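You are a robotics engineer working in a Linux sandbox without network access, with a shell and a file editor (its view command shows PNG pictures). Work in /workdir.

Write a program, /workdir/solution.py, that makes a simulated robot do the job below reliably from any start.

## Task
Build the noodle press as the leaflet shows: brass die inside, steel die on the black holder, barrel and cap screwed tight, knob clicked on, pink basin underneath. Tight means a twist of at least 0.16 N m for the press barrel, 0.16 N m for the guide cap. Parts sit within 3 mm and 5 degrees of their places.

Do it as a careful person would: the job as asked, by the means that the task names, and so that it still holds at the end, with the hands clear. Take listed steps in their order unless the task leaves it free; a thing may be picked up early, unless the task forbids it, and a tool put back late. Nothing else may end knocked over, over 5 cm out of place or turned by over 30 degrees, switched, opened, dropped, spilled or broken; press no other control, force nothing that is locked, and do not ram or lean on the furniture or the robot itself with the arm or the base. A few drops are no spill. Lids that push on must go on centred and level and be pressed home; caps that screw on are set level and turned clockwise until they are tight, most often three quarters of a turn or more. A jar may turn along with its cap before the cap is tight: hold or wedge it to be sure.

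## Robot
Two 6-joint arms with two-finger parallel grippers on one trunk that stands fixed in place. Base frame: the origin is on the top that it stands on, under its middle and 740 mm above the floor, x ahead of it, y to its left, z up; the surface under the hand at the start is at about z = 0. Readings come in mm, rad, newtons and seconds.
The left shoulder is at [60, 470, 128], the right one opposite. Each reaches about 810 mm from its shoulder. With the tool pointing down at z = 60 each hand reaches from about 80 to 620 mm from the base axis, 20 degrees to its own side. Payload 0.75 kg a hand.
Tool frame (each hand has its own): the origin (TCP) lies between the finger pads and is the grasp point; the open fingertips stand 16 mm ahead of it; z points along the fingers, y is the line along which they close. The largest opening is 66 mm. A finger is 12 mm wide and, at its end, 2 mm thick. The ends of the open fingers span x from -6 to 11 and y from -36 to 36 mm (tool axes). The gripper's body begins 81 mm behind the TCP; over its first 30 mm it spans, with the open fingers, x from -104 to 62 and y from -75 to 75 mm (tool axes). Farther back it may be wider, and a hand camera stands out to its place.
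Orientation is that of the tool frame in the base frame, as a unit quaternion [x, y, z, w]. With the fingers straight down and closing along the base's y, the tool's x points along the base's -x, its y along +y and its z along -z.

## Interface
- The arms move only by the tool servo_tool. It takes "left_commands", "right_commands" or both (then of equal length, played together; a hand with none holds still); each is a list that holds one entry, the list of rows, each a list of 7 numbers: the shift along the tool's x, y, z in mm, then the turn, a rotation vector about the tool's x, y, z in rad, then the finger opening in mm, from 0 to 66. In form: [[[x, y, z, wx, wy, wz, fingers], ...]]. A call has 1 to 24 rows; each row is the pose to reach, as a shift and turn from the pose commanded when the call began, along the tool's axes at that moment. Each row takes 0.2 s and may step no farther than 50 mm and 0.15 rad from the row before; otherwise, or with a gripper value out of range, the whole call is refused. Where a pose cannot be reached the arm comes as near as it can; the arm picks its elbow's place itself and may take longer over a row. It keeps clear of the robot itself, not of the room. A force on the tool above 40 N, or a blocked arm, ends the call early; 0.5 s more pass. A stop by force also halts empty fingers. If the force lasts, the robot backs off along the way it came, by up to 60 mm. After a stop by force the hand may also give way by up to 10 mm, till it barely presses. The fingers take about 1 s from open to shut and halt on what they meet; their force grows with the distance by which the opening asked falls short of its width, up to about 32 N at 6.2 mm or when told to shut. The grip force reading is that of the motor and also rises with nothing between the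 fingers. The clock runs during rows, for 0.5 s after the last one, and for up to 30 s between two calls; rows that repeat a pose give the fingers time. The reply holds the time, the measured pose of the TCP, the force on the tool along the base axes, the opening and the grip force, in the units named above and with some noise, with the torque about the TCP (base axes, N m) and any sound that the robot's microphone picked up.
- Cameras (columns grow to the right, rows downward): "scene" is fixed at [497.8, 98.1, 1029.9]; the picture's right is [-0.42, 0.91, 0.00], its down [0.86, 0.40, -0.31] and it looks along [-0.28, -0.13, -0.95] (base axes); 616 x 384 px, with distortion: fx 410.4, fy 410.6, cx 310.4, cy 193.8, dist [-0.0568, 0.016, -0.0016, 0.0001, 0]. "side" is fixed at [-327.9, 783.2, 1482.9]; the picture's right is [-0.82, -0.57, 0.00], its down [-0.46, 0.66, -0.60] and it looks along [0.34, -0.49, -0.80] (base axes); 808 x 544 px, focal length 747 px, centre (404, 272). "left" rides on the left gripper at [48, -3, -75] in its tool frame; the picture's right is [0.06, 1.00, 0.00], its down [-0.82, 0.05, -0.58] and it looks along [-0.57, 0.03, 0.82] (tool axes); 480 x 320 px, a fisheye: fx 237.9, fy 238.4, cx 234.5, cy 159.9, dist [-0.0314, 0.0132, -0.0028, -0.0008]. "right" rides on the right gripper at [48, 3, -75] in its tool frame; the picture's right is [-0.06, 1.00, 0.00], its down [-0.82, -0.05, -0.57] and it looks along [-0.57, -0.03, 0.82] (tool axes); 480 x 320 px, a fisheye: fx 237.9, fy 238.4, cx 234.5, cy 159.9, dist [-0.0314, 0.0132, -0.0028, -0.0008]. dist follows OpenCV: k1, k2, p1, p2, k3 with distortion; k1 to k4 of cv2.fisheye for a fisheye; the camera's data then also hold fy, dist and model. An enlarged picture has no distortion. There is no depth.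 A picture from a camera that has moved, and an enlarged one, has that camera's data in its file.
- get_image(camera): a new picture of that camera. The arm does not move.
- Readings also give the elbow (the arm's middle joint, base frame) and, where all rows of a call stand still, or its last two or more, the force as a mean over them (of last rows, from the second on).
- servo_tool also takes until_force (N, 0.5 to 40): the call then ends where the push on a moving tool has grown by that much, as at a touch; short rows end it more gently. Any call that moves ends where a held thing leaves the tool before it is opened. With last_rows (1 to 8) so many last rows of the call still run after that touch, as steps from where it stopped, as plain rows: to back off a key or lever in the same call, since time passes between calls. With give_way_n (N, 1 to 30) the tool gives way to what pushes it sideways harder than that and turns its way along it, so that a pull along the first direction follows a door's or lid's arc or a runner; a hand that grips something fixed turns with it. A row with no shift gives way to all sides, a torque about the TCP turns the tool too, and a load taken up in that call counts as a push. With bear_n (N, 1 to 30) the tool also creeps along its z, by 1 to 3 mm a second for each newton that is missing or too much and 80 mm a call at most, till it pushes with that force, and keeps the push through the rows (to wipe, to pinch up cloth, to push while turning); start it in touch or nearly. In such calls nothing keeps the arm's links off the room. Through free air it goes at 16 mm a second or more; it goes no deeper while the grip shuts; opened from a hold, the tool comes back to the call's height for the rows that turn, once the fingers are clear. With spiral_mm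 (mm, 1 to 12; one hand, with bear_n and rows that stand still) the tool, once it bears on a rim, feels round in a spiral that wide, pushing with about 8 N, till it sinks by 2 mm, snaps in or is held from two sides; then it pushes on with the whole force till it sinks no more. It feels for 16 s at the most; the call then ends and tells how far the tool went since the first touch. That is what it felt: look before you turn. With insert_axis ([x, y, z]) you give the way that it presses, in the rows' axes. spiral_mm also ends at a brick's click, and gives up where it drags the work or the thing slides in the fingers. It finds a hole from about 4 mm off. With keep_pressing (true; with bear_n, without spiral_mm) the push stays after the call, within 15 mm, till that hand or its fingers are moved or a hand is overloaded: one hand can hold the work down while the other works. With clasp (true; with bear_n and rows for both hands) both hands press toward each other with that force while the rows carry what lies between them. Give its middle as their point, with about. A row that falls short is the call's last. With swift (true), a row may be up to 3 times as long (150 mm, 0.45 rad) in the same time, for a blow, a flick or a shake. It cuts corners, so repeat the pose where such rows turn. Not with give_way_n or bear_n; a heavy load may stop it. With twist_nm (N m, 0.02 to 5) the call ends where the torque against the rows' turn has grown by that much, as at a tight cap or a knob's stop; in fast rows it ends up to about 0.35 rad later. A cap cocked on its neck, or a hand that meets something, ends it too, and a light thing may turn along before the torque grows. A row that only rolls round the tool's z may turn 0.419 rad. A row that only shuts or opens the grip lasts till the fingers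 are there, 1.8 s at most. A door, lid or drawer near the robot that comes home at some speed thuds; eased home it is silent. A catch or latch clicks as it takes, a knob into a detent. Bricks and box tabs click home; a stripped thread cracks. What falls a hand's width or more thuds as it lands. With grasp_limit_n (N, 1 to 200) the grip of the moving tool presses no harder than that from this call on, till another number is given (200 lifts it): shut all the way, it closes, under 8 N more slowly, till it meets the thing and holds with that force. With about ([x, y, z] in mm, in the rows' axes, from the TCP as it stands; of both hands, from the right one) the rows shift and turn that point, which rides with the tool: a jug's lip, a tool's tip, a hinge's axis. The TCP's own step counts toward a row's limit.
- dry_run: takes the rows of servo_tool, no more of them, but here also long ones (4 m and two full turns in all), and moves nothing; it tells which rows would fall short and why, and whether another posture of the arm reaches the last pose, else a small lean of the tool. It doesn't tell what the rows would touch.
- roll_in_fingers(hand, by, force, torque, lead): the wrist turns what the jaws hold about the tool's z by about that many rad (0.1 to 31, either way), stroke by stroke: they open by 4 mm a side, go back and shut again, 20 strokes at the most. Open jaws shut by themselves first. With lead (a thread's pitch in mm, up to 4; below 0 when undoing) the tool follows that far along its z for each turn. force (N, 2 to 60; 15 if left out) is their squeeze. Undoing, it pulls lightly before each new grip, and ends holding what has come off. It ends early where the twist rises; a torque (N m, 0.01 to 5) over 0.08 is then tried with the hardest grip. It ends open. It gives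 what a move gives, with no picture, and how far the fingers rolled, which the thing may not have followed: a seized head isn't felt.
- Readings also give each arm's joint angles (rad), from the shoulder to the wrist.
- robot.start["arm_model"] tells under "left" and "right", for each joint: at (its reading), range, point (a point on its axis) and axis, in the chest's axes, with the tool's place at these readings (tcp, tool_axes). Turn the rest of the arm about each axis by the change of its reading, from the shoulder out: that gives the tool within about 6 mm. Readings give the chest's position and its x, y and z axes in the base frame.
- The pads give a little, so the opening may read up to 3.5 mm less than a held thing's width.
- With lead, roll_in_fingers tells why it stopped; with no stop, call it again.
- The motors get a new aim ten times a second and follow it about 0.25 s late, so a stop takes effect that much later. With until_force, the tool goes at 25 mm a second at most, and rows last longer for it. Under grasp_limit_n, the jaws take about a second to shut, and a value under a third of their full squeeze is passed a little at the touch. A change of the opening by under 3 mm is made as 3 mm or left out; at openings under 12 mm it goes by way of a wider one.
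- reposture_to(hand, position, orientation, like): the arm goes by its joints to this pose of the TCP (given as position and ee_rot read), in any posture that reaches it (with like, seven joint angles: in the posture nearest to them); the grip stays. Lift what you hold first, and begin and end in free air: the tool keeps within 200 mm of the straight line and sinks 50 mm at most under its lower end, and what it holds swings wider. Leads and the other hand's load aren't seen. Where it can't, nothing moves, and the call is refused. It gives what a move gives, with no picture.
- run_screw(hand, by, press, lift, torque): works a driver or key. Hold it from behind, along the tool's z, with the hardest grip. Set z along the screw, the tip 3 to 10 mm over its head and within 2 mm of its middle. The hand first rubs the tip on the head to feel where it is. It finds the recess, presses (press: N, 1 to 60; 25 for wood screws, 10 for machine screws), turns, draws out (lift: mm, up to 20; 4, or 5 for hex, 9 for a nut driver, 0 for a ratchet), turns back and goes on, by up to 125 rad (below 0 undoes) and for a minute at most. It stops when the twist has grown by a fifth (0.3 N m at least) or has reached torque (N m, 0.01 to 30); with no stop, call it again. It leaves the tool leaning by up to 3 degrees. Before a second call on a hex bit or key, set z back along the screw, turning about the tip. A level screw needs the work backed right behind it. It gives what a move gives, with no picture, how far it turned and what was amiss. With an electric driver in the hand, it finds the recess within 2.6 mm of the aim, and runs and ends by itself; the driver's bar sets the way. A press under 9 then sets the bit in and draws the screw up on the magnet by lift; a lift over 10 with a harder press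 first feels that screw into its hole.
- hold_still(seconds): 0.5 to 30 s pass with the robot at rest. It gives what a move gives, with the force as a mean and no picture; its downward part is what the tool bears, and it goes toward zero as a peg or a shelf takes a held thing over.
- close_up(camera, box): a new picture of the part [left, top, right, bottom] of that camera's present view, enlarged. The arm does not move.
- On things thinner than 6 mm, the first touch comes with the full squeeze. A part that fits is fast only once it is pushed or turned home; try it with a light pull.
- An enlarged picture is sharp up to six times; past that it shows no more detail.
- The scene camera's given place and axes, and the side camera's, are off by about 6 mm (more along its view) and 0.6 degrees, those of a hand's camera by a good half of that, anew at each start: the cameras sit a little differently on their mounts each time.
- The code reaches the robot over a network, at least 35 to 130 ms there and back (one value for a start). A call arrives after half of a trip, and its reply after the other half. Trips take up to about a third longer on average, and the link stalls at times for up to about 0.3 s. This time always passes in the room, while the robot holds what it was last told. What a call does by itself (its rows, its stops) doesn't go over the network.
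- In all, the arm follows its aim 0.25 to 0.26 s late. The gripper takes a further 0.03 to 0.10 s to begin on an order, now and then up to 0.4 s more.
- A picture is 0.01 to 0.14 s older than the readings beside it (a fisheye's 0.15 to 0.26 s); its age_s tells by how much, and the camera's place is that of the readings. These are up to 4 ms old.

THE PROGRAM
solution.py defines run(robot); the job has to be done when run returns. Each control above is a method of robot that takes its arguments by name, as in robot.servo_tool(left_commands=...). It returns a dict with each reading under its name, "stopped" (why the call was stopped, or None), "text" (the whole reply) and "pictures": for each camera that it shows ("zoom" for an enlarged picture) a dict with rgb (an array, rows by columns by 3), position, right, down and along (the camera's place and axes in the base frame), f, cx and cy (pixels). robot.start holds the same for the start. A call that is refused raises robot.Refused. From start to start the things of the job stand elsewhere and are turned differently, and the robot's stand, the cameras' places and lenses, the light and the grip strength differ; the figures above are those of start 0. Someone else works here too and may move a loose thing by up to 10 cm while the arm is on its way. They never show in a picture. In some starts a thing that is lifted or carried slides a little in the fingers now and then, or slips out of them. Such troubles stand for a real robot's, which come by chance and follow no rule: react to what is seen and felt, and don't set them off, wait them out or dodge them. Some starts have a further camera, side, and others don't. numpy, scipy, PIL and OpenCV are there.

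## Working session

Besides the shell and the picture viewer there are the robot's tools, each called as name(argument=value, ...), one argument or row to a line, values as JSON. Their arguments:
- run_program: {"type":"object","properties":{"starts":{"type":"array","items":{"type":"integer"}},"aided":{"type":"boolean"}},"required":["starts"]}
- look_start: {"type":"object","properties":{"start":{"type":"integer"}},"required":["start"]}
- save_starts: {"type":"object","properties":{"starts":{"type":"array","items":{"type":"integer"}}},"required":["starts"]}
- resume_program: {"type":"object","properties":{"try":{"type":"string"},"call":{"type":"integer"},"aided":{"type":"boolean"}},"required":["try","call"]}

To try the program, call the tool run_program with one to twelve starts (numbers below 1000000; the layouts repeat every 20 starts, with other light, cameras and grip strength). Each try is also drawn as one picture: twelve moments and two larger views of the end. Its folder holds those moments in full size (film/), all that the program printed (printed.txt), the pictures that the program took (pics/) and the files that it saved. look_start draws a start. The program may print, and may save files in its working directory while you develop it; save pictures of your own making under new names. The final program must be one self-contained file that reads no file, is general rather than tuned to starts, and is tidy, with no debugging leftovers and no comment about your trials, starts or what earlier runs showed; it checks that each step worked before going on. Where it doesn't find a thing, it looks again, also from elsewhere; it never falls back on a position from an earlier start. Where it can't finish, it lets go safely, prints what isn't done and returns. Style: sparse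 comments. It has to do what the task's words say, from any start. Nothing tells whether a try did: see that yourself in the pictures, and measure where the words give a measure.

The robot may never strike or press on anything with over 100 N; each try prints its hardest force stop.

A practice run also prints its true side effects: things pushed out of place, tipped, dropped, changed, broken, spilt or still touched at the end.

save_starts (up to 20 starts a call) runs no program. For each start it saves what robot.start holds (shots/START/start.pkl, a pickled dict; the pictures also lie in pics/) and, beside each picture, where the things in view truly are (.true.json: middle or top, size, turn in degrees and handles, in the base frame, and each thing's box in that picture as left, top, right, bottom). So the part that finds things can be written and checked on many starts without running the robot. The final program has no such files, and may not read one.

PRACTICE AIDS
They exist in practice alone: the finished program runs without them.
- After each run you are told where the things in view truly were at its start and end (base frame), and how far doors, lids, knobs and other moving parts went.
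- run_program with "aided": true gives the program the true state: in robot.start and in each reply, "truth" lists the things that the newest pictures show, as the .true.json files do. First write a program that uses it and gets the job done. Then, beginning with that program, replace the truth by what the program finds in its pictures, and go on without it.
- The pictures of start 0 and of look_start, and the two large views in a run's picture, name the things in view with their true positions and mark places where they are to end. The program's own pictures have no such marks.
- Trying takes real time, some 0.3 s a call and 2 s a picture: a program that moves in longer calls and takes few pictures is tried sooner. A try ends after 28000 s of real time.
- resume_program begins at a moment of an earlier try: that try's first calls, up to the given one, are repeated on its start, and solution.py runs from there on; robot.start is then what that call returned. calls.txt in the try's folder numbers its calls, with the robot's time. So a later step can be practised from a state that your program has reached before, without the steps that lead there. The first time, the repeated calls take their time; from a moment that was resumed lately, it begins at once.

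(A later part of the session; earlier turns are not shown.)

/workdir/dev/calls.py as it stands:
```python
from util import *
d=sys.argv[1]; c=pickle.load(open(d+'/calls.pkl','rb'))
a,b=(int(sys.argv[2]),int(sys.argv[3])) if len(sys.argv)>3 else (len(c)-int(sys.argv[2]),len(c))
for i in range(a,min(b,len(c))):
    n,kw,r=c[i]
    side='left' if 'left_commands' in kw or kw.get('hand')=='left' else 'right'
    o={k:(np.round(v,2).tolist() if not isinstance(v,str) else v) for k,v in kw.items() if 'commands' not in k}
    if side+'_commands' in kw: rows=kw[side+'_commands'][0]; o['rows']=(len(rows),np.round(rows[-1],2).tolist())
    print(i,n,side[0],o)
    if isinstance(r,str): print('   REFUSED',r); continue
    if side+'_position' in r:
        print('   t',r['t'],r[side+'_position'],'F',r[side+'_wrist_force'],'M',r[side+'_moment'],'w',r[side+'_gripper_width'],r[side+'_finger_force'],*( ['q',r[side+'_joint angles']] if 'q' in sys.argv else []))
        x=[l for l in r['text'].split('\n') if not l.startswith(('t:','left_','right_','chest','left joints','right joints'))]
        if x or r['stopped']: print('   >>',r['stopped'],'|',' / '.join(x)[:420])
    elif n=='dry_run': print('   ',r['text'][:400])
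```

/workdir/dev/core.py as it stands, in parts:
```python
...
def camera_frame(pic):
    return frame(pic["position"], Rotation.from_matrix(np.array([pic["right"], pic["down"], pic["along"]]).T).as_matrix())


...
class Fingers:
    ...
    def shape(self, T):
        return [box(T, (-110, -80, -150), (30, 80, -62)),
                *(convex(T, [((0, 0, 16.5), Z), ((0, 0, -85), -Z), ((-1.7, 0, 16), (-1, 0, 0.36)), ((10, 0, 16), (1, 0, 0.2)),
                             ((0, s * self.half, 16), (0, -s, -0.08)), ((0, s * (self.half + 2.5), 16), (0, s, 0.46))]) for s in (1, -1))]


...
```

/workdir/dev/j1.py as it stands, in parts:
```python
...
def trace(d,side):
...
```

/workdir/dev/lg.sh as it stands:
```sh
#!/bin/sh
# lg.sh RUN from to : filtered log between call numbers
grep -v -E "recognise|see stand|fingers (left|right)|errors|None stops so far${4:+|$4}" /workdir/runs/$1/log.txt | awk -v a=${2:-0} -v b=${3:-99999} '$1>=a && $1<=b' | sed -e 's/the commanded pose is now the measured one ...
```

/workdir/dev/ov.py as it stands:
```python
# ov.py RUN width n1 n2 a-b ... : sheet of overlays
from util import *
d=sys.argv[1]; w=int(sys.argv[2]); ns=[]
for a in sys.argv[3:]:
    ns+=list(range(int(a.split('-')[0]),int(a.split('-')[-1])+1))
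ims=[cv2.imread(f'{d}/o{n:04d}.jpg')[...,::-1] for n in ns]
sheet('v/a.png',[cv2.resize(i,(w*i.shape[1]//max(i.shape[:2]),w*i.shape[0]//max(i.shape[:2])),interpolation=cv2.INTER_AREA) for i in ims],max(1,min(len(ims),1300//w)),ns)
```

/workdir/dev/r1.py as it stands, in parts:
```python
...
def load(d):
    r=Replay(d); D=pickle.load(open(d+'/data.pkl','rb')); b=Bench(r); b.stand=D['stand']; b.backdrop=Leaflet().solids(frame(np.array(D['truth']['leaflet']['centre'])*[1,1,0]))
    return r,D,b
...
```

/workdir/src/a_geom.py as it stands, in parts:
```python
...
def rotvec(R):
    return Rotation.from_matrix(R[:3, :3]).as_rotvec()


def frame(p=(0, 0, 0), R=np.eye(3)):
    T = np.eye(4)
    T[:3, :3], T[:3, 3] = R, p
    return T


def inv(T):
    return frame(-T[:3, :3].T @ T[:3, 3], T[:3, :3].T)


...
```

```bash
cd /workdir && dev/lg.sh 034_start52 385 436 ; python dev/calls.py runs/034_start52 408 424 | cut -c1-150
```

```text
385 measure cap 0.78 [0.01 0.07 0.01] [0.9  0.07 0.  ] #199
385 GATE 65 False [ 0.29  0.23 52.81] 0.90 [3.5, 5.6, -0.6]
389 sight 0.92 [-0.5  -0.83 -0.08] [-0.08  0.01  0.04] #200
390 measure cap 0.82 [-0.01 -0.    0.25] [0.62 0.18 0.  ] #201
390 off [0.01 1.67 0.56] 0.88
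393 sight 0.92 [-0.14  0.14 -0.1 ] [-0.   -0.03  0.01] #202
394 measure cap 0.83 [ 0.01 -0.16 -0.37] [-0.72 -0.09  0.  ] #203
394 off [0.42 0.63 1.52] 0.07
396 sight 0.96 [-0.22 -0.24  0.2 ] [-0.03 -0.03  0.  ] #204
397 measure cap 0.95 [ 0.04 -0.32  0.23] [-5.42 -0.11 -0.02] #205
397 GATE 8 False [-0.22  0.69  3.93] 4.45 [-1.0, -1.3, 0.4]
398   >> stopped in row 5 (right hand): it sank and bears again, or is held from two sides;  the right tool went since the first touch: [-0.1, -2.1, -3.2] / stopped in ro
399 sight 0.93 [-0.11 -0.09 -0.17] [-0.02 -0.04  0.01] #206
400 measure cap 0.87 [ 0.09 -0.1   0.23] [ 1.85  0.44 -0.01] #207
400 GATE 8 True [-0.09 -0.49  0.46] 1.34 [0.4, 0.3, -0.3]
404 sight 0.99 [0.49 0.65 0.05] [ 0.18 -0.04 -0.04] #208
405 measure cap 0.69 [-1.17 -0.24 -2.73] [-0.    0.03 -0.  ] #209
405 inspect cap [-0.7  -0.5   0.26] 1.26
405 strokes left 0.00 -270.00 -510.00 -270.00
409 sight 0.82 [0.21 0.07 0.5 ] [-0.05  0.27 -0.14] #210
416 sight 0.83 [-0.4   0.04  0.56] [-0.03 -0.12 -0.18] #211
416 straddle [ 1.65  1.22 10.  ] [-6.0, 10.3, -5.3]
418 sight 0.82 [ 0.92 -0.28  0.29] [ 0.04  0.18 -0.05] #212
425 sight 0.88 [-1.39  1.71  0.  ] [ 0.35  0.03 -0.11] #213
425 straddle [ 3.36 -0.49  9.15] [0.7, -0.8, -0.4]
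427 sight 0.82 [ 1.53 -2.04  0.32] [-0.01  0.14  0.02] #214
432 sight 0.84 [-0.14  0.44 -1.12] [ 0.03 -0.1  -0.19] #215
432 straddle [ 2.8 -1.1  8.2] [7.1, -13.6, 3.9]
433 TROUBLE the fingers don't get round the cap
434 TRUTH {'name': 'guide cap', 'centre': [317.0, 10.0, 174.0], 'yaw': -98.0, 'tilt': 0, 'foot_top_z': [163.0, 184.0]}
435 strokes left 0.00 -270.00 -510.00 -270.00
408 servo_tool l {'rows': (3, [-2.27, -1.23, -4.9, 0.0, 0.01, 0.0, 66.0])}
   t 559.7 [318.5, 7.2, 217.2] F [2.9, -4.8, 0.0] M [0.01, -0.01, -0.01] w 66.0 0.1
409 get_image r {'camera': 'left'}
410 servo_tool l {'rows': (4, [-0.08, -0.22, -0.42, -0.0, 0.0, 0.0, 66.0])}
   t 561.5 [317.4, 7.5, 216.0] F [5.0, -8.1, 2.1] M [0.05, 0.06, 0.01] w 66.0 0.1
411 servo_tool l {'rows': (4, [-0.06, -0.44, 3.63, -0.0, -0.01, 0.01, 66.0])}
   t 562.9 [319.1, 8.5, 214.3] F [-2.7, 7.2, -5.3] M [-0.07, -0.08, 0.11] w 66.0 0.0
412 servo_tool l {'rows': (4, [0.55, -0.01, 1.29, -0.0, -0.0, 0.0, 66.0])}
   t 564.3 [319.3, 9.1, 218.3] F [-5.8, 11.0, -5.9] M [0.0, -0.04, -0.02] w 66.0 0.1
413 servo_tool l {'rows': (4, [0.4, 0.22, -0.02, 0.0, 0.0, 0.0, 66.0])}
   t 565.7 [319.4, 6.9, 212.6] F [3.3, -5.8, 0.8] M [-0.05, -0.08, 0.02] w 66.0 0.0
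414 servo_tool l {'rows': (4, [-0.14, 0.07, -0.02, 0.0, -0.0, 0.0, 66.0])}
   t 567.1 [319.7, 8.4, 213.3] F [-3.6, 7.1, -5.9] M [-0.03, -0.08, 0.01] w 66.0 0.1
415 servo_tool l {'rows': (7, [0.04, 1.51, 23.24, 0.0, 0.0, 0.01, 66.0])}
   t 569.1 [318.5, 8.4, 193.9] F [-6.0, 10.3, -5.3] M [-0.07, -0.11, 0.01] w 66.0 0.1
416 get_image r {'camera': 'left'}
417 servo_tool l {'rows': (5, [0.26, -0.83, -23.69, -0.0, 0.0, -0.01, 66.0])}
   t 571.0 [317.6, 8.3, 219.3] F [-6.0, 12.5, -5.8] M [-0.06, -0.09, 0.05] w 66.0 0.2
418 get_image r {'camera': 'left'}
419 servo_tool l {'rows': (4, [0.37, -0.88, -0.16, -0.0, -0.0, -0.0, 66.0])}
   t 572.6 [318.3, 8.0, 214.8] F [-4.3, 6.8, -4.9] M [-0.12, 0.05, 0.02] w 66.0 0.0
420 servo_tool l {'rows': (4, [-0.13, -0.22, 0.02, -0.0, 0.0, -0.0, 66.0])}
   t 574.0 [317.9, 7.4, 216.1] F [-5.8, 10.0, -5.7] M [-0.05, -0.02, -0.1] w 66.0 0.0
421 servo_tool l {'rows': (4, [-0.25, -0.44, 0.02, 0.0, -0.0, -0.0, 66.0])}
   t 575.4 [319.6, 6.0, 213.6] F [4.9, -9.6, 2.6] M [0.04, 0.04, 0.05] w 66.0 0.0
422 servo_tool l {'rows': (4, [-0.1, -0.15, -0.09, 0.0, 0.0, -0.0, 66.0])}
   t 576.8 [319.8, 6.0, 211.1] F [3.1, -6.9, -0.6] M [-0.07, -0.03, 0.03] w 66.0 0.1
423 servo_tool l {'rows': (4, [-0.2, -0.16, -3.32, 0.0, 0.0, -0.01, 66.0])}
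   t 578.2 [319.4, 6.8, 212.5] F [-0.8, 2.4, -4.9] M [-0.12, -0.01, -0.13] w 66.0 0.0
```

```bash
cd /workdir && dev/lg.sh 034_start51 630 765 sight; dev/lg.sh 034_start50 80 140 sight
```

```text
631   >> None the right tool went since the first touch: [-0.4, 1.1, -1.3]
631 FELT 238.06 [313.07  63.46 211.97]
633 measure knob 0.95 [ 0.03 -0.69  0.24] [-4.69 -0.18 -0.1 ] #224
633 off [  1.02   2.39 -21.99] 1.93
643 measure knob 0.96 [-0.02 -0.08  0.5 ] [ 0.33 -0.07  0.  ] #226
643 off [  0.08  -1.54 -17.3 ] 0.63
653 measure knob 0.97 [ 0.02  0.08 -0.45] [0.44 0.04 0.  ] #228
653 off [ -0.16  -1.55 -15.29] 0.83
663 measure knob 0.97 [0.02 0.11 0.09] [0.57 0.1  0.01] #230
663 off [ -0.43  -1.76 -12.99] 1.09
674 measure knob 0.97 [ 0.01  0.01 -0.07] [ 0.32 -0.05  0.  ] #232
674 GATE 16 False [0.56 1.86 0.06] 3.06 [3.0, 5.9, 9.6]
675   >> None heard: snap
675 press 14 -1.62 [2.6, 5.6, 16.8]
677   >> None right hand out of reach, approached as far as the arm can: row 1 (row 1: the arm can't take that pose from this posture; short by 0.0 mm and 0.052 rad)
680 measure knob 0.53 [3.84 1.49 0.36] [-2.74  1.88  0.14] #234
680 inspect knob [ 0.54  2.76 -1.21] 5.36
680 TROUBLE the knob doesn't sit right
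681 TRUTH {'name': 'wooden knob', 'centre': [318.0, 61.0, 230.0], 'yaw': -74.0, 'tilt': 0, 'foot_top_z': [212.0, 248.0]}
682 PLAN knob left 20.00 36
688 measure knob 0.73 [-1.41 -3.96 -0.04] [-0.41 -0.14 -0.02] #235
691 measure knob 0.77 [-0.05  0.28  0.46] [-0.44 -0.09 -0.01] #236
694 measure knob 0.73 [-0.3  -0.02 -0.14] [-0.77  0.6   0.03] #237
700 gripped 44.40 32.90 [0.47 0.34 5.65]
703 measure knob 0.95 [ 0.36 -1.54  0.16] [-4.19 -0.28 -0.06] #238
709   >> None the left tool went since the first touch: [-2.2, 2.4, -0.4]
709 FELT 240.27 [312.83  59.48 211.12]
711 measure knob 0.94 [-0.04  0.33  0.57] [1.57 0.37 0.02] #240
711 off [ -0.33   1.33 -21.39] 2.36
721 measure knob 0.97 [-0.02 -0.12 -0.09] [-0.97 -0.51 -0.01] #242
721 off [  0.07   1.72 -11.7 ] 2.27
731 measure knob 0.94 [ 0.2  -0.15  0.15] [-1.25 -0.14 -0.01] #244
731 off [ -1.15   1.94 -11.24] 2.36
741 measure knob 0.95 [ 0.02 -0.18  0.03] [-1.11 -0.38 -0.01] #246
741 off [ -1.01   2.33 -11.16] 2.21
752 measure knob 0.98 [-0.19  0.31  0.33] [2.66 0.71 0.05] #248
752 GATE 16 False [-0.04 -1.32 -0.92] 1.13 [-2.2, 2.3, 4.7]
753 press 14 -0.31 [1.4, -4.2, 17.7]
754 press 17 -0.51 [1.6, -4.2, 22.3]
755 press 20 -0.71 [1.0, -3.3, 25.3]
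760 measure knob 0.68 [-1.51  1.53 -0.88] [ 0.86 -0.55  0.15] #250
760 inspect knob [ 1.43 -2.16 -2.89] 8.93
760 TROUBLE the knob doesn't sit right
761 TRUTH {'name': 'wooden knob', 'centre': [318.0, 60.0, 230.0], 'yaw': -74.0, 'tilt': 0, 'foot_top_z': [212.0, 248.0]}
762 PLAN knob left 20.00 36
80 measure basin 0.92 [-0.83  0.61  0.12] [-0.2 -0.1 -0. ] #83
83 measure basin 0.91 [-0.4   0.08 -0.25] [ 0.01  0.06 -0.  ] #84
86 measure basin 0.92 [-0.3  -0.18 -0.04] [ 0.09  0.25 -0.  ] #85
88 gripped 3.80 32.10 [-0.92 -0.27 -0.51]
91 measure basin 0.50 [-0.88 -1.16  1.46] [ 3.26 -1.14  0.  ] #86
92 measure basin 0.48 [-0.11 -0.69  2.25] [ 4.1  -1.79  0.  ] #87
93 measure basin 0.89 [ 1.81 -3.77  9.49] [-0.16 -4.6  -0.02] #88
98 measure basin 0.92 [ 0.61 -0.24 -0.4 ] [0.13 0.2  0.  ] #90
102 measure basin 0.89 [-0.07 -0.03 -1.39] [ 0.6  -0.79 -0.01] #92
102 off [-18.42   3.99  -3.11] 0.96
105 measure basin 0.90 [-0.    0.1  -0.23] [0.29 0.23 0.  ] #94
105 off [-2.65  4.44 -2.42] 0.93
109 measure basin 0.86 [ 0.02  0.06 -0.01] [ 0.1  -0.03 -0.  ] #96
109 off [-3.3   4.37 -3.52] 0.62
112 measure basin 0.86 [ 0.02  0.01 -0.09] [ 0.03 -0.09 -0.  ] #98
112 off [-2.5   4.56 -2.75] 0.47
116 measure basin 0.90 [-0.04  0.16  0.38] [-0.01  0.17 -0.  ] #100
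116 GATE 3 False [-2.03  3.16 -2.42] 0.24 [0.5, 0.1, -1.5]
118 measure basin 0.90 [-0.05  0.06  0.12] [ 0.01  0.11 -0.  ] #102
118 off [-2.16  3.26 -2.35] 0.19
122 measure basin 0.91 [ 0.   -0.01  0.1 ] [-0.11 -0.07 -0.  ] #104
122 off [-1.32  4.3  -2.78] 0.48
126 measure basin 0.88 [ 0.01 -0.03 -0.17] [ 0.09  0.03 -0.  ] #106
126 off [-2.08  3.14 -0.59] 0.50
129 measure basin 0.88 [ 0.01 -0.05 -0.1 ] [ 0.04 -0.01 -0.  ] #108
129 off [-2.3   3.42 -1.02] 0.35
135 measure basin 0.91 [-1.71  5.88 -1.69] [-0.3 -0.2 -0. ] #110
135 inspect basin [-1.92  6.02 -2.41] 0.23
135 TROUBLE the basin doesn't sit right
136 TRUTH {'name': 'noodle basin', 'centre': [215.0, 67.0, 28.0], 'yaw': 75.0, 'tilt': 0, 'foot_top_z': [4.0, 51.0]}
137 PLAN basin left 17.00 19
140 measure basin 0.79 [-0.85  0.36 -0.17] [-0.24 -0.18 -0.  ] #111
```

```bash
cd /workdir/dev && python - <<'E'
from j2 import *
def show(d,side,a,b):
    for t in trace('../runs/'+d,side):
        if a<=t['i']<=b:
            c=t['cmd']; print(t['i'],'S' if t['sure'] else '?',len(c)-1,'q',t['q'].round(2),'lag',np.round((c[-1]-t['q'])*1e3).astype(int),'lead',np.round((c[-2]-c[-1])*1e3).astype(int),'moved',np.round((t['q']-t['q0'])*1e3).astype(int),list(t['kw']))
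show('034_start52','left',406,424); print()
show('034_start51','right',620,645); print()
show('034_start50','left',97,129)
E
cd ..; python dev/ov.py runs/034_start52 430 210 211; cp v/a.png v/b.png;  python dev/ov.py runs/034_start50 430 91 97 98; python - <<'E'
import cv2,numpy as np
a=cv2.imread('/workdir/v/a.png');b=cv2.imread('/workdir/v/b.png');c=cv2.resize(cv2.imread('/workdir/runs/034_start51/o0234.jpg'),(286,286))
M=np.zeros((a.shape[0]+286,1290,3),np.uint8);M[:a.shape[0]]=a;M[a.shape[0]:,:860]=b;M[a.shape[0]:,860:860+286]=c;cv2.imwrite('/workdir/v/a.png',M)
E
```

```text
407 S 22 q [-1.08  0.69  0.54  0.05  1.86 -2.64] lag [ -5   0  14   7 -14   3] lead [  0 -29  53   0 -24   0] moved [-1008  1093 -1191    17    85 -2564] []
408 S 3 q [-1.08  0.7   0.54  0.05  1.86 -2.64] lag [  0 -22  25   3 -17  13] lead [-5 14 -8  3  3 -6] moved [ 0  7 -3  1  0 -4] []
410 S 4 q [-1.08  0.7   0.55  0.05  1.86 -2.65] lag [  1 -14   6   4  -8  15] lead [-5 14  8 -1 -3  6] moved [ 0 -5 13 -3 -5  0] []
411 S 4 q [-1.08  0.7   0.56  0.05  1.86 -2.64] lag [  0 -10   5   2  -8  17] lead [ 5 14  8  3 -3  6] moved [ 3  0  7  3 -3  5] []
412 S 4 q [-1.08  0.7   0.54  0.05  1.87 -2.64] lag [ -1  -9  21   1 -20  15] lead [-3 14  8  1 -3  6] moved [  0   1 -16   1  11   1] []
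413 S 4 q [-1.08  0.7   0.56  0.05  1.85 -2.64] lag [ -2 -11   5   5  -4  13] lead [-5 14  8 -2 -3  6] moved [  0   2  16  -5 -17   2] []
414 S 4 q [-1.08  0.7   0.56  0.05  1.85 -2.63] lag [-2 -9  3  2 -7 10] lead [-4 14  8  3  3  6] moved [ 0 -2  2  5  4  3] []
415 S 7 q [-1.08  0.65  0.72  0.05  1.74 -2.64] lag [  0  -3   6   1 -12  13] lead [ -4 -14   8  -3  -3   6] moved [  -3  -51  159    0 -114   -3] []
417 S 5 q [-1.08  0.69  0.55  0.05  1.86 -2.64] lag [ -2  -5  15   5 -16  11] lead [-5 14 -8 -3  3  6] moved [   0   44 -167   -4  120    1] []
419 S 4 q [-1.08  0.7   0.55  0.05  1.86 -2.64] lag [ 0 -4 -2  1 -7 12] lead [-5 14  4 -2  3  6] moved [0 9 0 4 1 1] []
420 S 4 q [-1.08  0.7   0.54  0.05  1.86 -2.64] lag [  1  -6   5   4 -10  12] lead [ 5 14  5 -3 -2  6] moved [ 0  1 -7 -3  3 -1] []
421 S 4 q [-1.08  0.71  0.53  0.05  1.87 -2.63] lag [  1 -18  19   3 -12  11] lead [ 5 14  8  3 -3  6] moved [  1  12 -13   2   2   2] []
422 S 4 q [-1.08  0.71  0.54  0.05  1.86 -2.63] lag [  1 -16   6   1  -4  11] lead [ 3 -4  8  0 -3  6] moved [ 0 -2 13  1 -8  0] []
423 S 4 q [-1.08  0.71  0.54  0.05  1.86 -2.64] lag [  0 -17   2   4  -6   8] lead [0 0 0 3 3 0] moved [ 0  0 -4  0  7 -2] []
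424 S 7 q [-1.08  0.65  0.72  0.05  1.73 -2.64] lag [ 2 -1 -3  1  3 15] lead [  2 -14   8  -2  -3   6] moved [   0  -62  180    0 -132   -1] []

620 S 8 q [ 0.46  0.23  1.89  0.38  1.52 -2.6 ] lag [  3  -5   0 -11   7  16] lead [  0 -10  -7  -3   3   6] moved [   0 -101  -54    1  137   44] []
623 S 22 q [ 1.01  0.47  0.81  0.33  1.3  -0.53] lag [ 3 -1 -7 -4 -3  8] lead [ 5 13  9  3 -3 -6] moved [  555   248 -1079   -57  -218  2066] []
626 S 5 q [ 1.01  0.47  0.82  0.33  1.29 -0.54] lag [  1   0 -18  -2   9   6] lead [ 5 13  9  0 -3 -1] moved [  1   0  13   1 -13  -5] []
627 S 5 q [ 1.01  0.49  0.8   0.32  1.3  -0.53] lag [ 2 -8  0  0  1  6] lead [ 4 13 -9 -3  3  6] moved [  0  14 -21  -4  12   3] []
628 S 5 q [ 1.01  0.49  0.84  0.33  1.28 -0.54] lag [  3 -15  -5  -4  -3   9] lead [ 4 13  9  3 -3 -6] moved [ -1   1  41   6 -17 -11] []
629 S 4 q [ 1.01  0.47  0.87  0.33  1.26 -0.55] lag [  2   2 -17  -2   8  11] lead [  2 -12   9   1  -3  -6] moved [  0 -20  29   1 -24 -10] []
630 S 4 q [ 1.01  0.47  0.86  0.33  1.27 -0.54] lag [ 2 -2 -4  1  0  0] lead [ 1 13 -9 -1  3  6] moved [  1   4 -17  -3  11  11] []
631 ? 3 q [ 1.01  0.43  1.06  0.38  1.09 -0.63] lag [   6   43 -203  -47  181   84] lead [0 0 0 0 0 0] moved [  -5  -45  199   48 -181  -84] ['bear_n', 'insert_axis', 'spiral_mm']
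634 ? 5 q [ 0.99  0.39  1.1   0.43  1.07 -0.66] lag [ -2 -19 -26  10   6  -5] lead [ -5 -15  -5   4   2   5] moved [-19 -33  40  57 -22 -33] []
635 ? 5 q [ 0.99  0.4   1.08  0.42  1.08 -0.66] lag [ -3 -30 -14  22 -12  -6] lead [  5  13 -10  -4   3   6] moved [  3  10 -19 -15  18   4] []
636 ? 5 q [ 0.99  0.4   1.08  0.42  1.08 -0.66] lag [ -2 -30 -22  19  -8   2] lead [  5  13 -10  -4   3   6] moved [ 0  0  8  3 -4 -8] []
637 ? 5 q [ 0.99  0.4   1.09  0.42  1.08 -0.66] lag [ -1 -30 -25  18  -4   2] lead [  5  13 -10  -4   3   6] moved [ 0  0  4  1 -4  0] []
638 ? 5 q [ 0.99  0.4   1.08  0.42  1.08 -0.66] lag [  0 -29 -16  19 -11   0] lead [  5  13 -10  -4   3   6] moved [ 0  0 -9 -1  7  2] []
639 ? 5 q [ 0.99  0.4   1.09  0.42  1.08 -0.67] lag [ -1 -29 -27  18  -3   4] lead [  5  13 -10  -4   3   6] moved [ 1  0 11  1 -8 -4] []
640 ? 5 q [ 0.99  0.4   1.09  0.42  1.08 -0.67] lag [ -1 -29 -26  18  -4   4] lead [  5  13 -10  -4   3   6] moved [ 0  0 -1  0  1  0] []
641 ? 5 q [ 0.99  0.4   1.09  0.42  1.07 -0.67] lag [ -1 -28 -32  17   0   5] lead [  5  13 -10  -4   3   6] moved [ 0 -2  6  1 -5 -1] []
644 ? 5 q [ 0.99  0.4   1.09  0.43  1.08 -0.68] lag [  0 -22 -37  12   8   6] lead [  0  14 -10  -4   3   6] moved [ -3   0  -8  10  10 -13] []
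645 ? 5 q [ 0.99  0.4   1.08  0.43  1.09 -0.68] lag [ -1 -26 -30  17   1   3] lead [  5  13 -10  -4   3   6] moved [ 1  4 -8 -5  7  3] []

99 S 10 q [-0.91 -0.28  2.56 -0.41  0.59  2.53] lag [  1 -18 -10  -6  -3   4] lead [-5  6  8 -3 -3  6] moved [  -1  185  189 -131 -348  182] []
100 S 13 q [-1.12  0.03  2.23 -0.32  0.55  2.26] lag [  1 -17 -12   4   0  -5] lead [-5  9 -8  3  3 -6] moved [-201  303 -330   94  -39 -269] []
103 S 5 q [-1.06  0.05  2.21 -0.36  0.58  2.34] lag [  1 -17  -6 -11  -9  10] lead [ 5  9 -8 -3  3  6] moved [ 58  20 -26 -45  25  88] []
106 S 4 q [-1.06  0.05  2.21 -0.37  0.56  2.36] lag [  3 -23  -6  -9   1   8] lead [ 0  9 -8 -3 -3  6] moved [  0   0   8 -11 -21  14] []
107 S 4 q [-1.06  0.04  2.21 -0.38  0.56  2.36] lag [  0 -17  -8  -1  -5   0] lead [0 0 0 3 3 0] moved [ 1 -1  1 -2  6  6] []
110 S 4 q [-1.05  0.05  2.21 -0.39  0.57  2.38] lag [ -1 -24  -4  -1 -10  -2] lead [ 5  9 -8 -3  2  6] moved [  7   1  -2 -14   6  19] []
113 S 4 q [-1.05  0.04  2.21 -0.39  0.57  2.38] lag [  1 -25  -5  -5  -7   5] lead [-5  9 -8  3  1 -6] moved [ 0 -1  1  0 -3  1] []
114 S 6 q [-1.05  0.06  2.23 -0.42  0.52  2.42] lag [  0 -14  -8  -3  -3  -2] lead [ 1  9  8 -3 -3  6] moved [  0  17  19 -29 -45  38] []
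119 S 4 q [-1.05  0.06  2.23 -0.41  0.53  2.41] lag [  3 -23 -10  -2   0   2] lead [-2  9 -8  3  3 -6] moved [-1 -1 -1  8  7 -9] []
120 S 4 q [-1.05  0.06  2.23 -0.4   0.52  2.41] lag [  1 -19  -8 -10  -2   2] lead [ 0  0  0  3 -3  0] moved [ 0 -1  1 11 -6  1] []
123 S 4 q [-1.04  0.06  2.22 -0.41  0.54  2.42] lag [  1 -21  -7  -5   2   5] lead [ 5  9 -8 -3  3 -6] moved [  6   2  -9 -13  13   7] []
124 S 4 q [-1.04  0.06  2.22 -0.42  0.54  2.43] lag [  1 -20  -7  -1   0  -2] lead [ 0  0  0 -3  3  0] moved [ 0  0 -1 -7  5  5] []
127 S 4 q [-1.05  0.06  2.22 -0.42  0.54  2.43] lag [  0 -23  -5   2  -3  -4] lead [-5  9 -8  3 -3 -6] moved [-1 -1  2  2 -2  0] []
```

View /workdir/v/a.png

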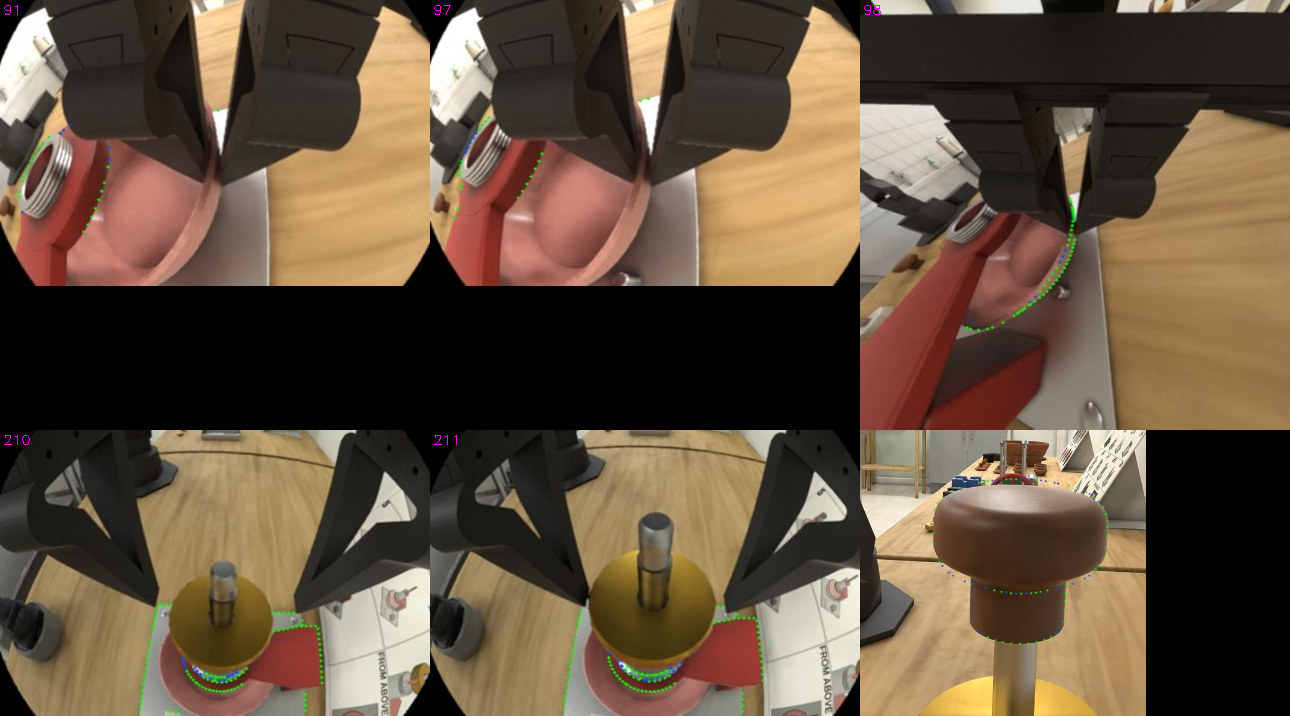

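```bash
cd /workdir/dev && python - <<'E'
from j2 import *
for d,side in (('034_start50','left'),('034_start51','right')):
    c=pickle.load(open('../runs/'+d+'/calls.pkl','rb'))
    def pose(r): return frame(r[side+'_position'],Rotation.from_quat(r[side+'_ee_rot']).as_matrix())
    M=inv(pose(c[0][2]))@camera_frame(c[0][2]['pictures'][side]); last=c[0][2]; n=0
    for i,(name,kw,r) in enumerate(c):
        if isinstance(r,str): continue
        if name=='reposture_to' and kw['hand']==side: print(i,'reposture',r['t']-last['t'],(pose(r)-pose(last))[:3,3],r['stopped'])
        if side+'_position' in r: last=r
        if name=='get_image' and kw['camera']==side and (95<i<130 or i%60<3):
            T=camera_frame(r['pictures'][side])@inv(M); print(i,'cam-read',(T-pose(last))[:3,3],rotvec(T@inv(pose(last)))*1e3, side+'_position' in r)
E
cd ..; dev/lg.sh 034_start50 96 118
```

```text
4 reposture 1.0 [0. 0. 0.] None
97 cam-read [-1.86  3.98 -0.62] [ 0.12  3.19 -1.92] False
101 cam-read [-1.96  3.89 -0.74] [ 2.83  2.31 -1.79] False
104 cam-read [-1.97  3.97 -0.54] [ 0.07  2.63 -0.74] False
108 cam-read [-2.18  4.11 -0.71] [ 2.6   2.87 -0.26] False
111 cam-read [-1.82  4.05 -0.59] [-0.57  0.76 -0.9 ] False
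115 cam-read [-1.72  3.86 -0.57] [ 1.51  1.69 -0.93] False
117 cam-read [-1.72  3.87 -0.57] [ 1.53  1.58 -1.03] False
121 cam-read [-1.73  3.74 -0.92] [ 1.81  3.59 -2.1 ] False
125 cam-read [-1.92  4.08 -0.69] [-0.34  3.17 -0.81] False
128 cam-read [-1.91  3.96 -0.7 ] [ 2.13  2.72 -1.75] False
180 cam-read [-1.48  4.21 -0.59] [ 1.3   0.89 -1.97] False
301 cam-read [-1.31  4.19 -0.83] [ 0.75  2.61 -0.52] False
420 cam-read [-1.39  4.11 -0.81] [ 1.35  1.89 -0.76] False
481 cam-read [-1.49  3.78 -0.27] [ 0.86  2.51 -0.48] False
1 reposture 0.8 [-0.2 -0.4  0. ] None
113 cam-read [ 0.4   1.05 -0.35] [-0.08 -1.94  0.25] False
116 cam-read [ 0.29  0.76 -0.31] [-0.93 -1.3   3.47] False
119 cam-read [ 0.42  0.99 -0.34] [ 1.18 -0.77  0.77] False
123 cam-read [ 0.34  0.78 -0.07] [-0.36 -2.59  0.43] False
127 cam-read [0.58 1.11 0.13] [-0.03 -0.3   0.38] False
180 cam-read [0.83 0.71 0.97] [ 1.42 -0.68  3.05] False
302 cam-read [ 0.37  0.31 -0.12] [-0.11  0.09  2.05] False
361 cam-read [0.18 0.03 0.2 ] [-2.3  -0.99  0.46] False
362 cam-read [0.17 0.03 0.38] [-2.51 -1.04  0.59] False
421 cam-read [ 0.47  0.09 -0.43] [-1.06 -1.25  1.57] False
447 reposture 0.8999999999999773 [0.9 1.  0.1] None
482 cam-read [ 0.38  0.3  -0.  ] [-1.28 -0.88 -0.52] False
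662 cam-read [0.6  0.39 0.02] [ 0.49 -0.3   1.65] False
683 reposture 1.2000000000000455 [0.1 0.1 0.2] None
97 sight 0.00 [0. 0. 0.] [0. 0. 0.] #89
98 measure basin 0.92 [ 0.61 -0.24 -0.4 ] [0.13 0.2  0.  ] #90
101 sight 0.70 [-1.19  0.58  0.95] [-0.11 -0.11 -0.01] #91
102 measure basin 0.89 [-0.07 -0.03 -1.39] [ 0.6  -0.79 -0.01] #92
102 off [-18.42   3.99  -3.11] 0.96
104 sight 0.86 [0.11 0.54 0.26] [-0.15 -0.01 -0.02] #93
105 measure basin 0.90 [-0.    0.1  -0.23] [0.29 0.23 0.  ] #94
105 off [-2.65  4.44 -2.42] 0.93
108 sight 0.74 [0.19 0.3  0.16] [-0.11  0.01  0.01] #95
109 measure basin 0.86 [ 0.02  0.06 -0.01] [ 0.1  -0.03 -0.  ] #96
109 off [-3.3   4.37 -3.52] 0.62
111 sight 0.75 [-0.06  0.01  0.03] [-0.1  -0.04  0.  ] #97
112 measure basin 0.86 [ 0.02  0.01 -0.09] [ 0.03 -0.09 -0.  ] #98
112 off [-2.5   4.56 -2.75] 0.47
115 sight 0.56 [0.49 1.11 0.37] [-0.12  0.03 -0.01] #99
116 measure basin 0.90 [-0.04  0.16  0.38] [-0.01  0.17 -0.  ] #100
116 GATE 3 False [-2.03  3.16 -2.42] 0.24 [0.5, 0.1, -1.5]
117 sight 0.53 [0.08 0.51 0.28] [-0.07 -0.03 -0.01] #101
118 measure basin 0.90 [-0.05  0.06  0.12] [ 0.01  0.11 -0.  ] #102
118 off [-2.16  3.26 -2.35] 0.19
```

```bash
cd /workdir && wc -l src/*.py dev/hooks.py && cat dev/build.sh && cat dev/hooks.py
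```

```text
  134 src/a_geom.py
  295 src/b_view.py
   85 src/c_models.py
  183 src/c_parts.py
  381 src/d_arm.py
  213 src/e_bench.py
  477 src/f_job.py
   46 dev/hooks.py
 1814 total
#!/bin/sh
# build.sh [extra dev files]: concatenates src into solution.py, with the dev hooks
cd /workdir; (cat src/*.py; echo; echo "def note(*a, **k): pass") > dev/core.py; cat src/*.py "$@" dev/hooks.py > solution.py

import pickle, time
np.set_printoptions(suppress=True, linewidth=200, precision=2)
NAMES = dict(zip(("basin", "steel die", "brass die", "barrel", "plunger", "cap", "knob"), ("noodle basin", "coarse die", "fine die", "press barrel", "press plunger", "guide cap", "wooden knob")))
DEV = {}
def dev_overlay(view, model, T, others=()):
    E = visible_edges(view, model, T, others); im = view.rgb.copy()
    if len(E):
        sc = view.scale(carry(T, model.middle)); P, uv, n, off, f = seek_edges(view, E, T, max(2, .8 * sc))
        for u, g, ok in zip(uv, off, f): cv2.circle(im, tuple(int(round(x * 8)) for x in u), 8, (0, 255, 0) if ((ok > 0) & (abs(g) < max(.9, .3 * sc))).any() else (0, 80, 255), -1, cv2.LINE_AA, 3)
    return im[::-1, ::-1] if view.tool is not None else im
def note(*a, show=None):
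    n = len(DEV["robot"].log) - 1
    if "log" not in DEV: DEV["log"] = open("log.txt", "w"); DEV["k"] = 0
    txt = " ".join(f"{x:.2f}" if isinstance(x, (float, np.floating)) else str(x) for x in a)
    if show is not None:
        DEV["k"] += 1; cv2.imwrite(f"o{DEV['k']:04d}.jpg", dev_overlay(*show)[..., ::-1], [1, 80]); txt += f" #{DEV['k']}"
    print(n, txt, file=DEV["log"], flush=True)
def said(r): return " / ".join(l for l in r["text"].split("\n") if not l.startswith(("t:", "left_", "right_", "chest", "left joints", "right joints", "stops so far")))[:300]
def truth(*names):
    for t in DEV["robot"].get_image(camera="scene").get("truth", []):
        if any(n in t["name"] for n in names): note("TRUTH", {k: v for k, v in t.items() if k not in ("size", "box")})
class Recorder:
    def __init__(s, robot):
        s.robot, s.start, s.Refused = robot, robot.start, robot.Refused
        s.log = [("start", {}, s.strip(robot.start))]
    def strip(s, r): return {**r, "pictures": {k: {a: b for a, b in p.items() if a != "rgb"} for k, p in r.get("pictures", {}).items()}}
    def __getattr__(s, name):
        def call(**kw):
            try: r = getattr(s.robot, name)(**kw)
            except s.Refused as e:
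                s.log.append((name, kw, str(e))); raise
            s.log.append((name, kw, s.strip(r)))
            if name == "servo_tool" and said(r).strip(" /"): note("  >>", r["stopped"], said(r))
            return r
        return call
_run = run
def run(robot):
    r = DEV["robot"] = Recorder(robot); t = time.process_time()
    try: _run(r)
    except Exception as e:
        import traceback
        print("CRASH", repr(e)[:300], [f"{f.name}:{f.lineno}" for f in traceback.extract_tb(e.__traceback__)][-5:])
    finally:
        note("END cpu", time.process_time() - t)
        pickle.dump(r.log, open("calls.pkl", "wb"))
```

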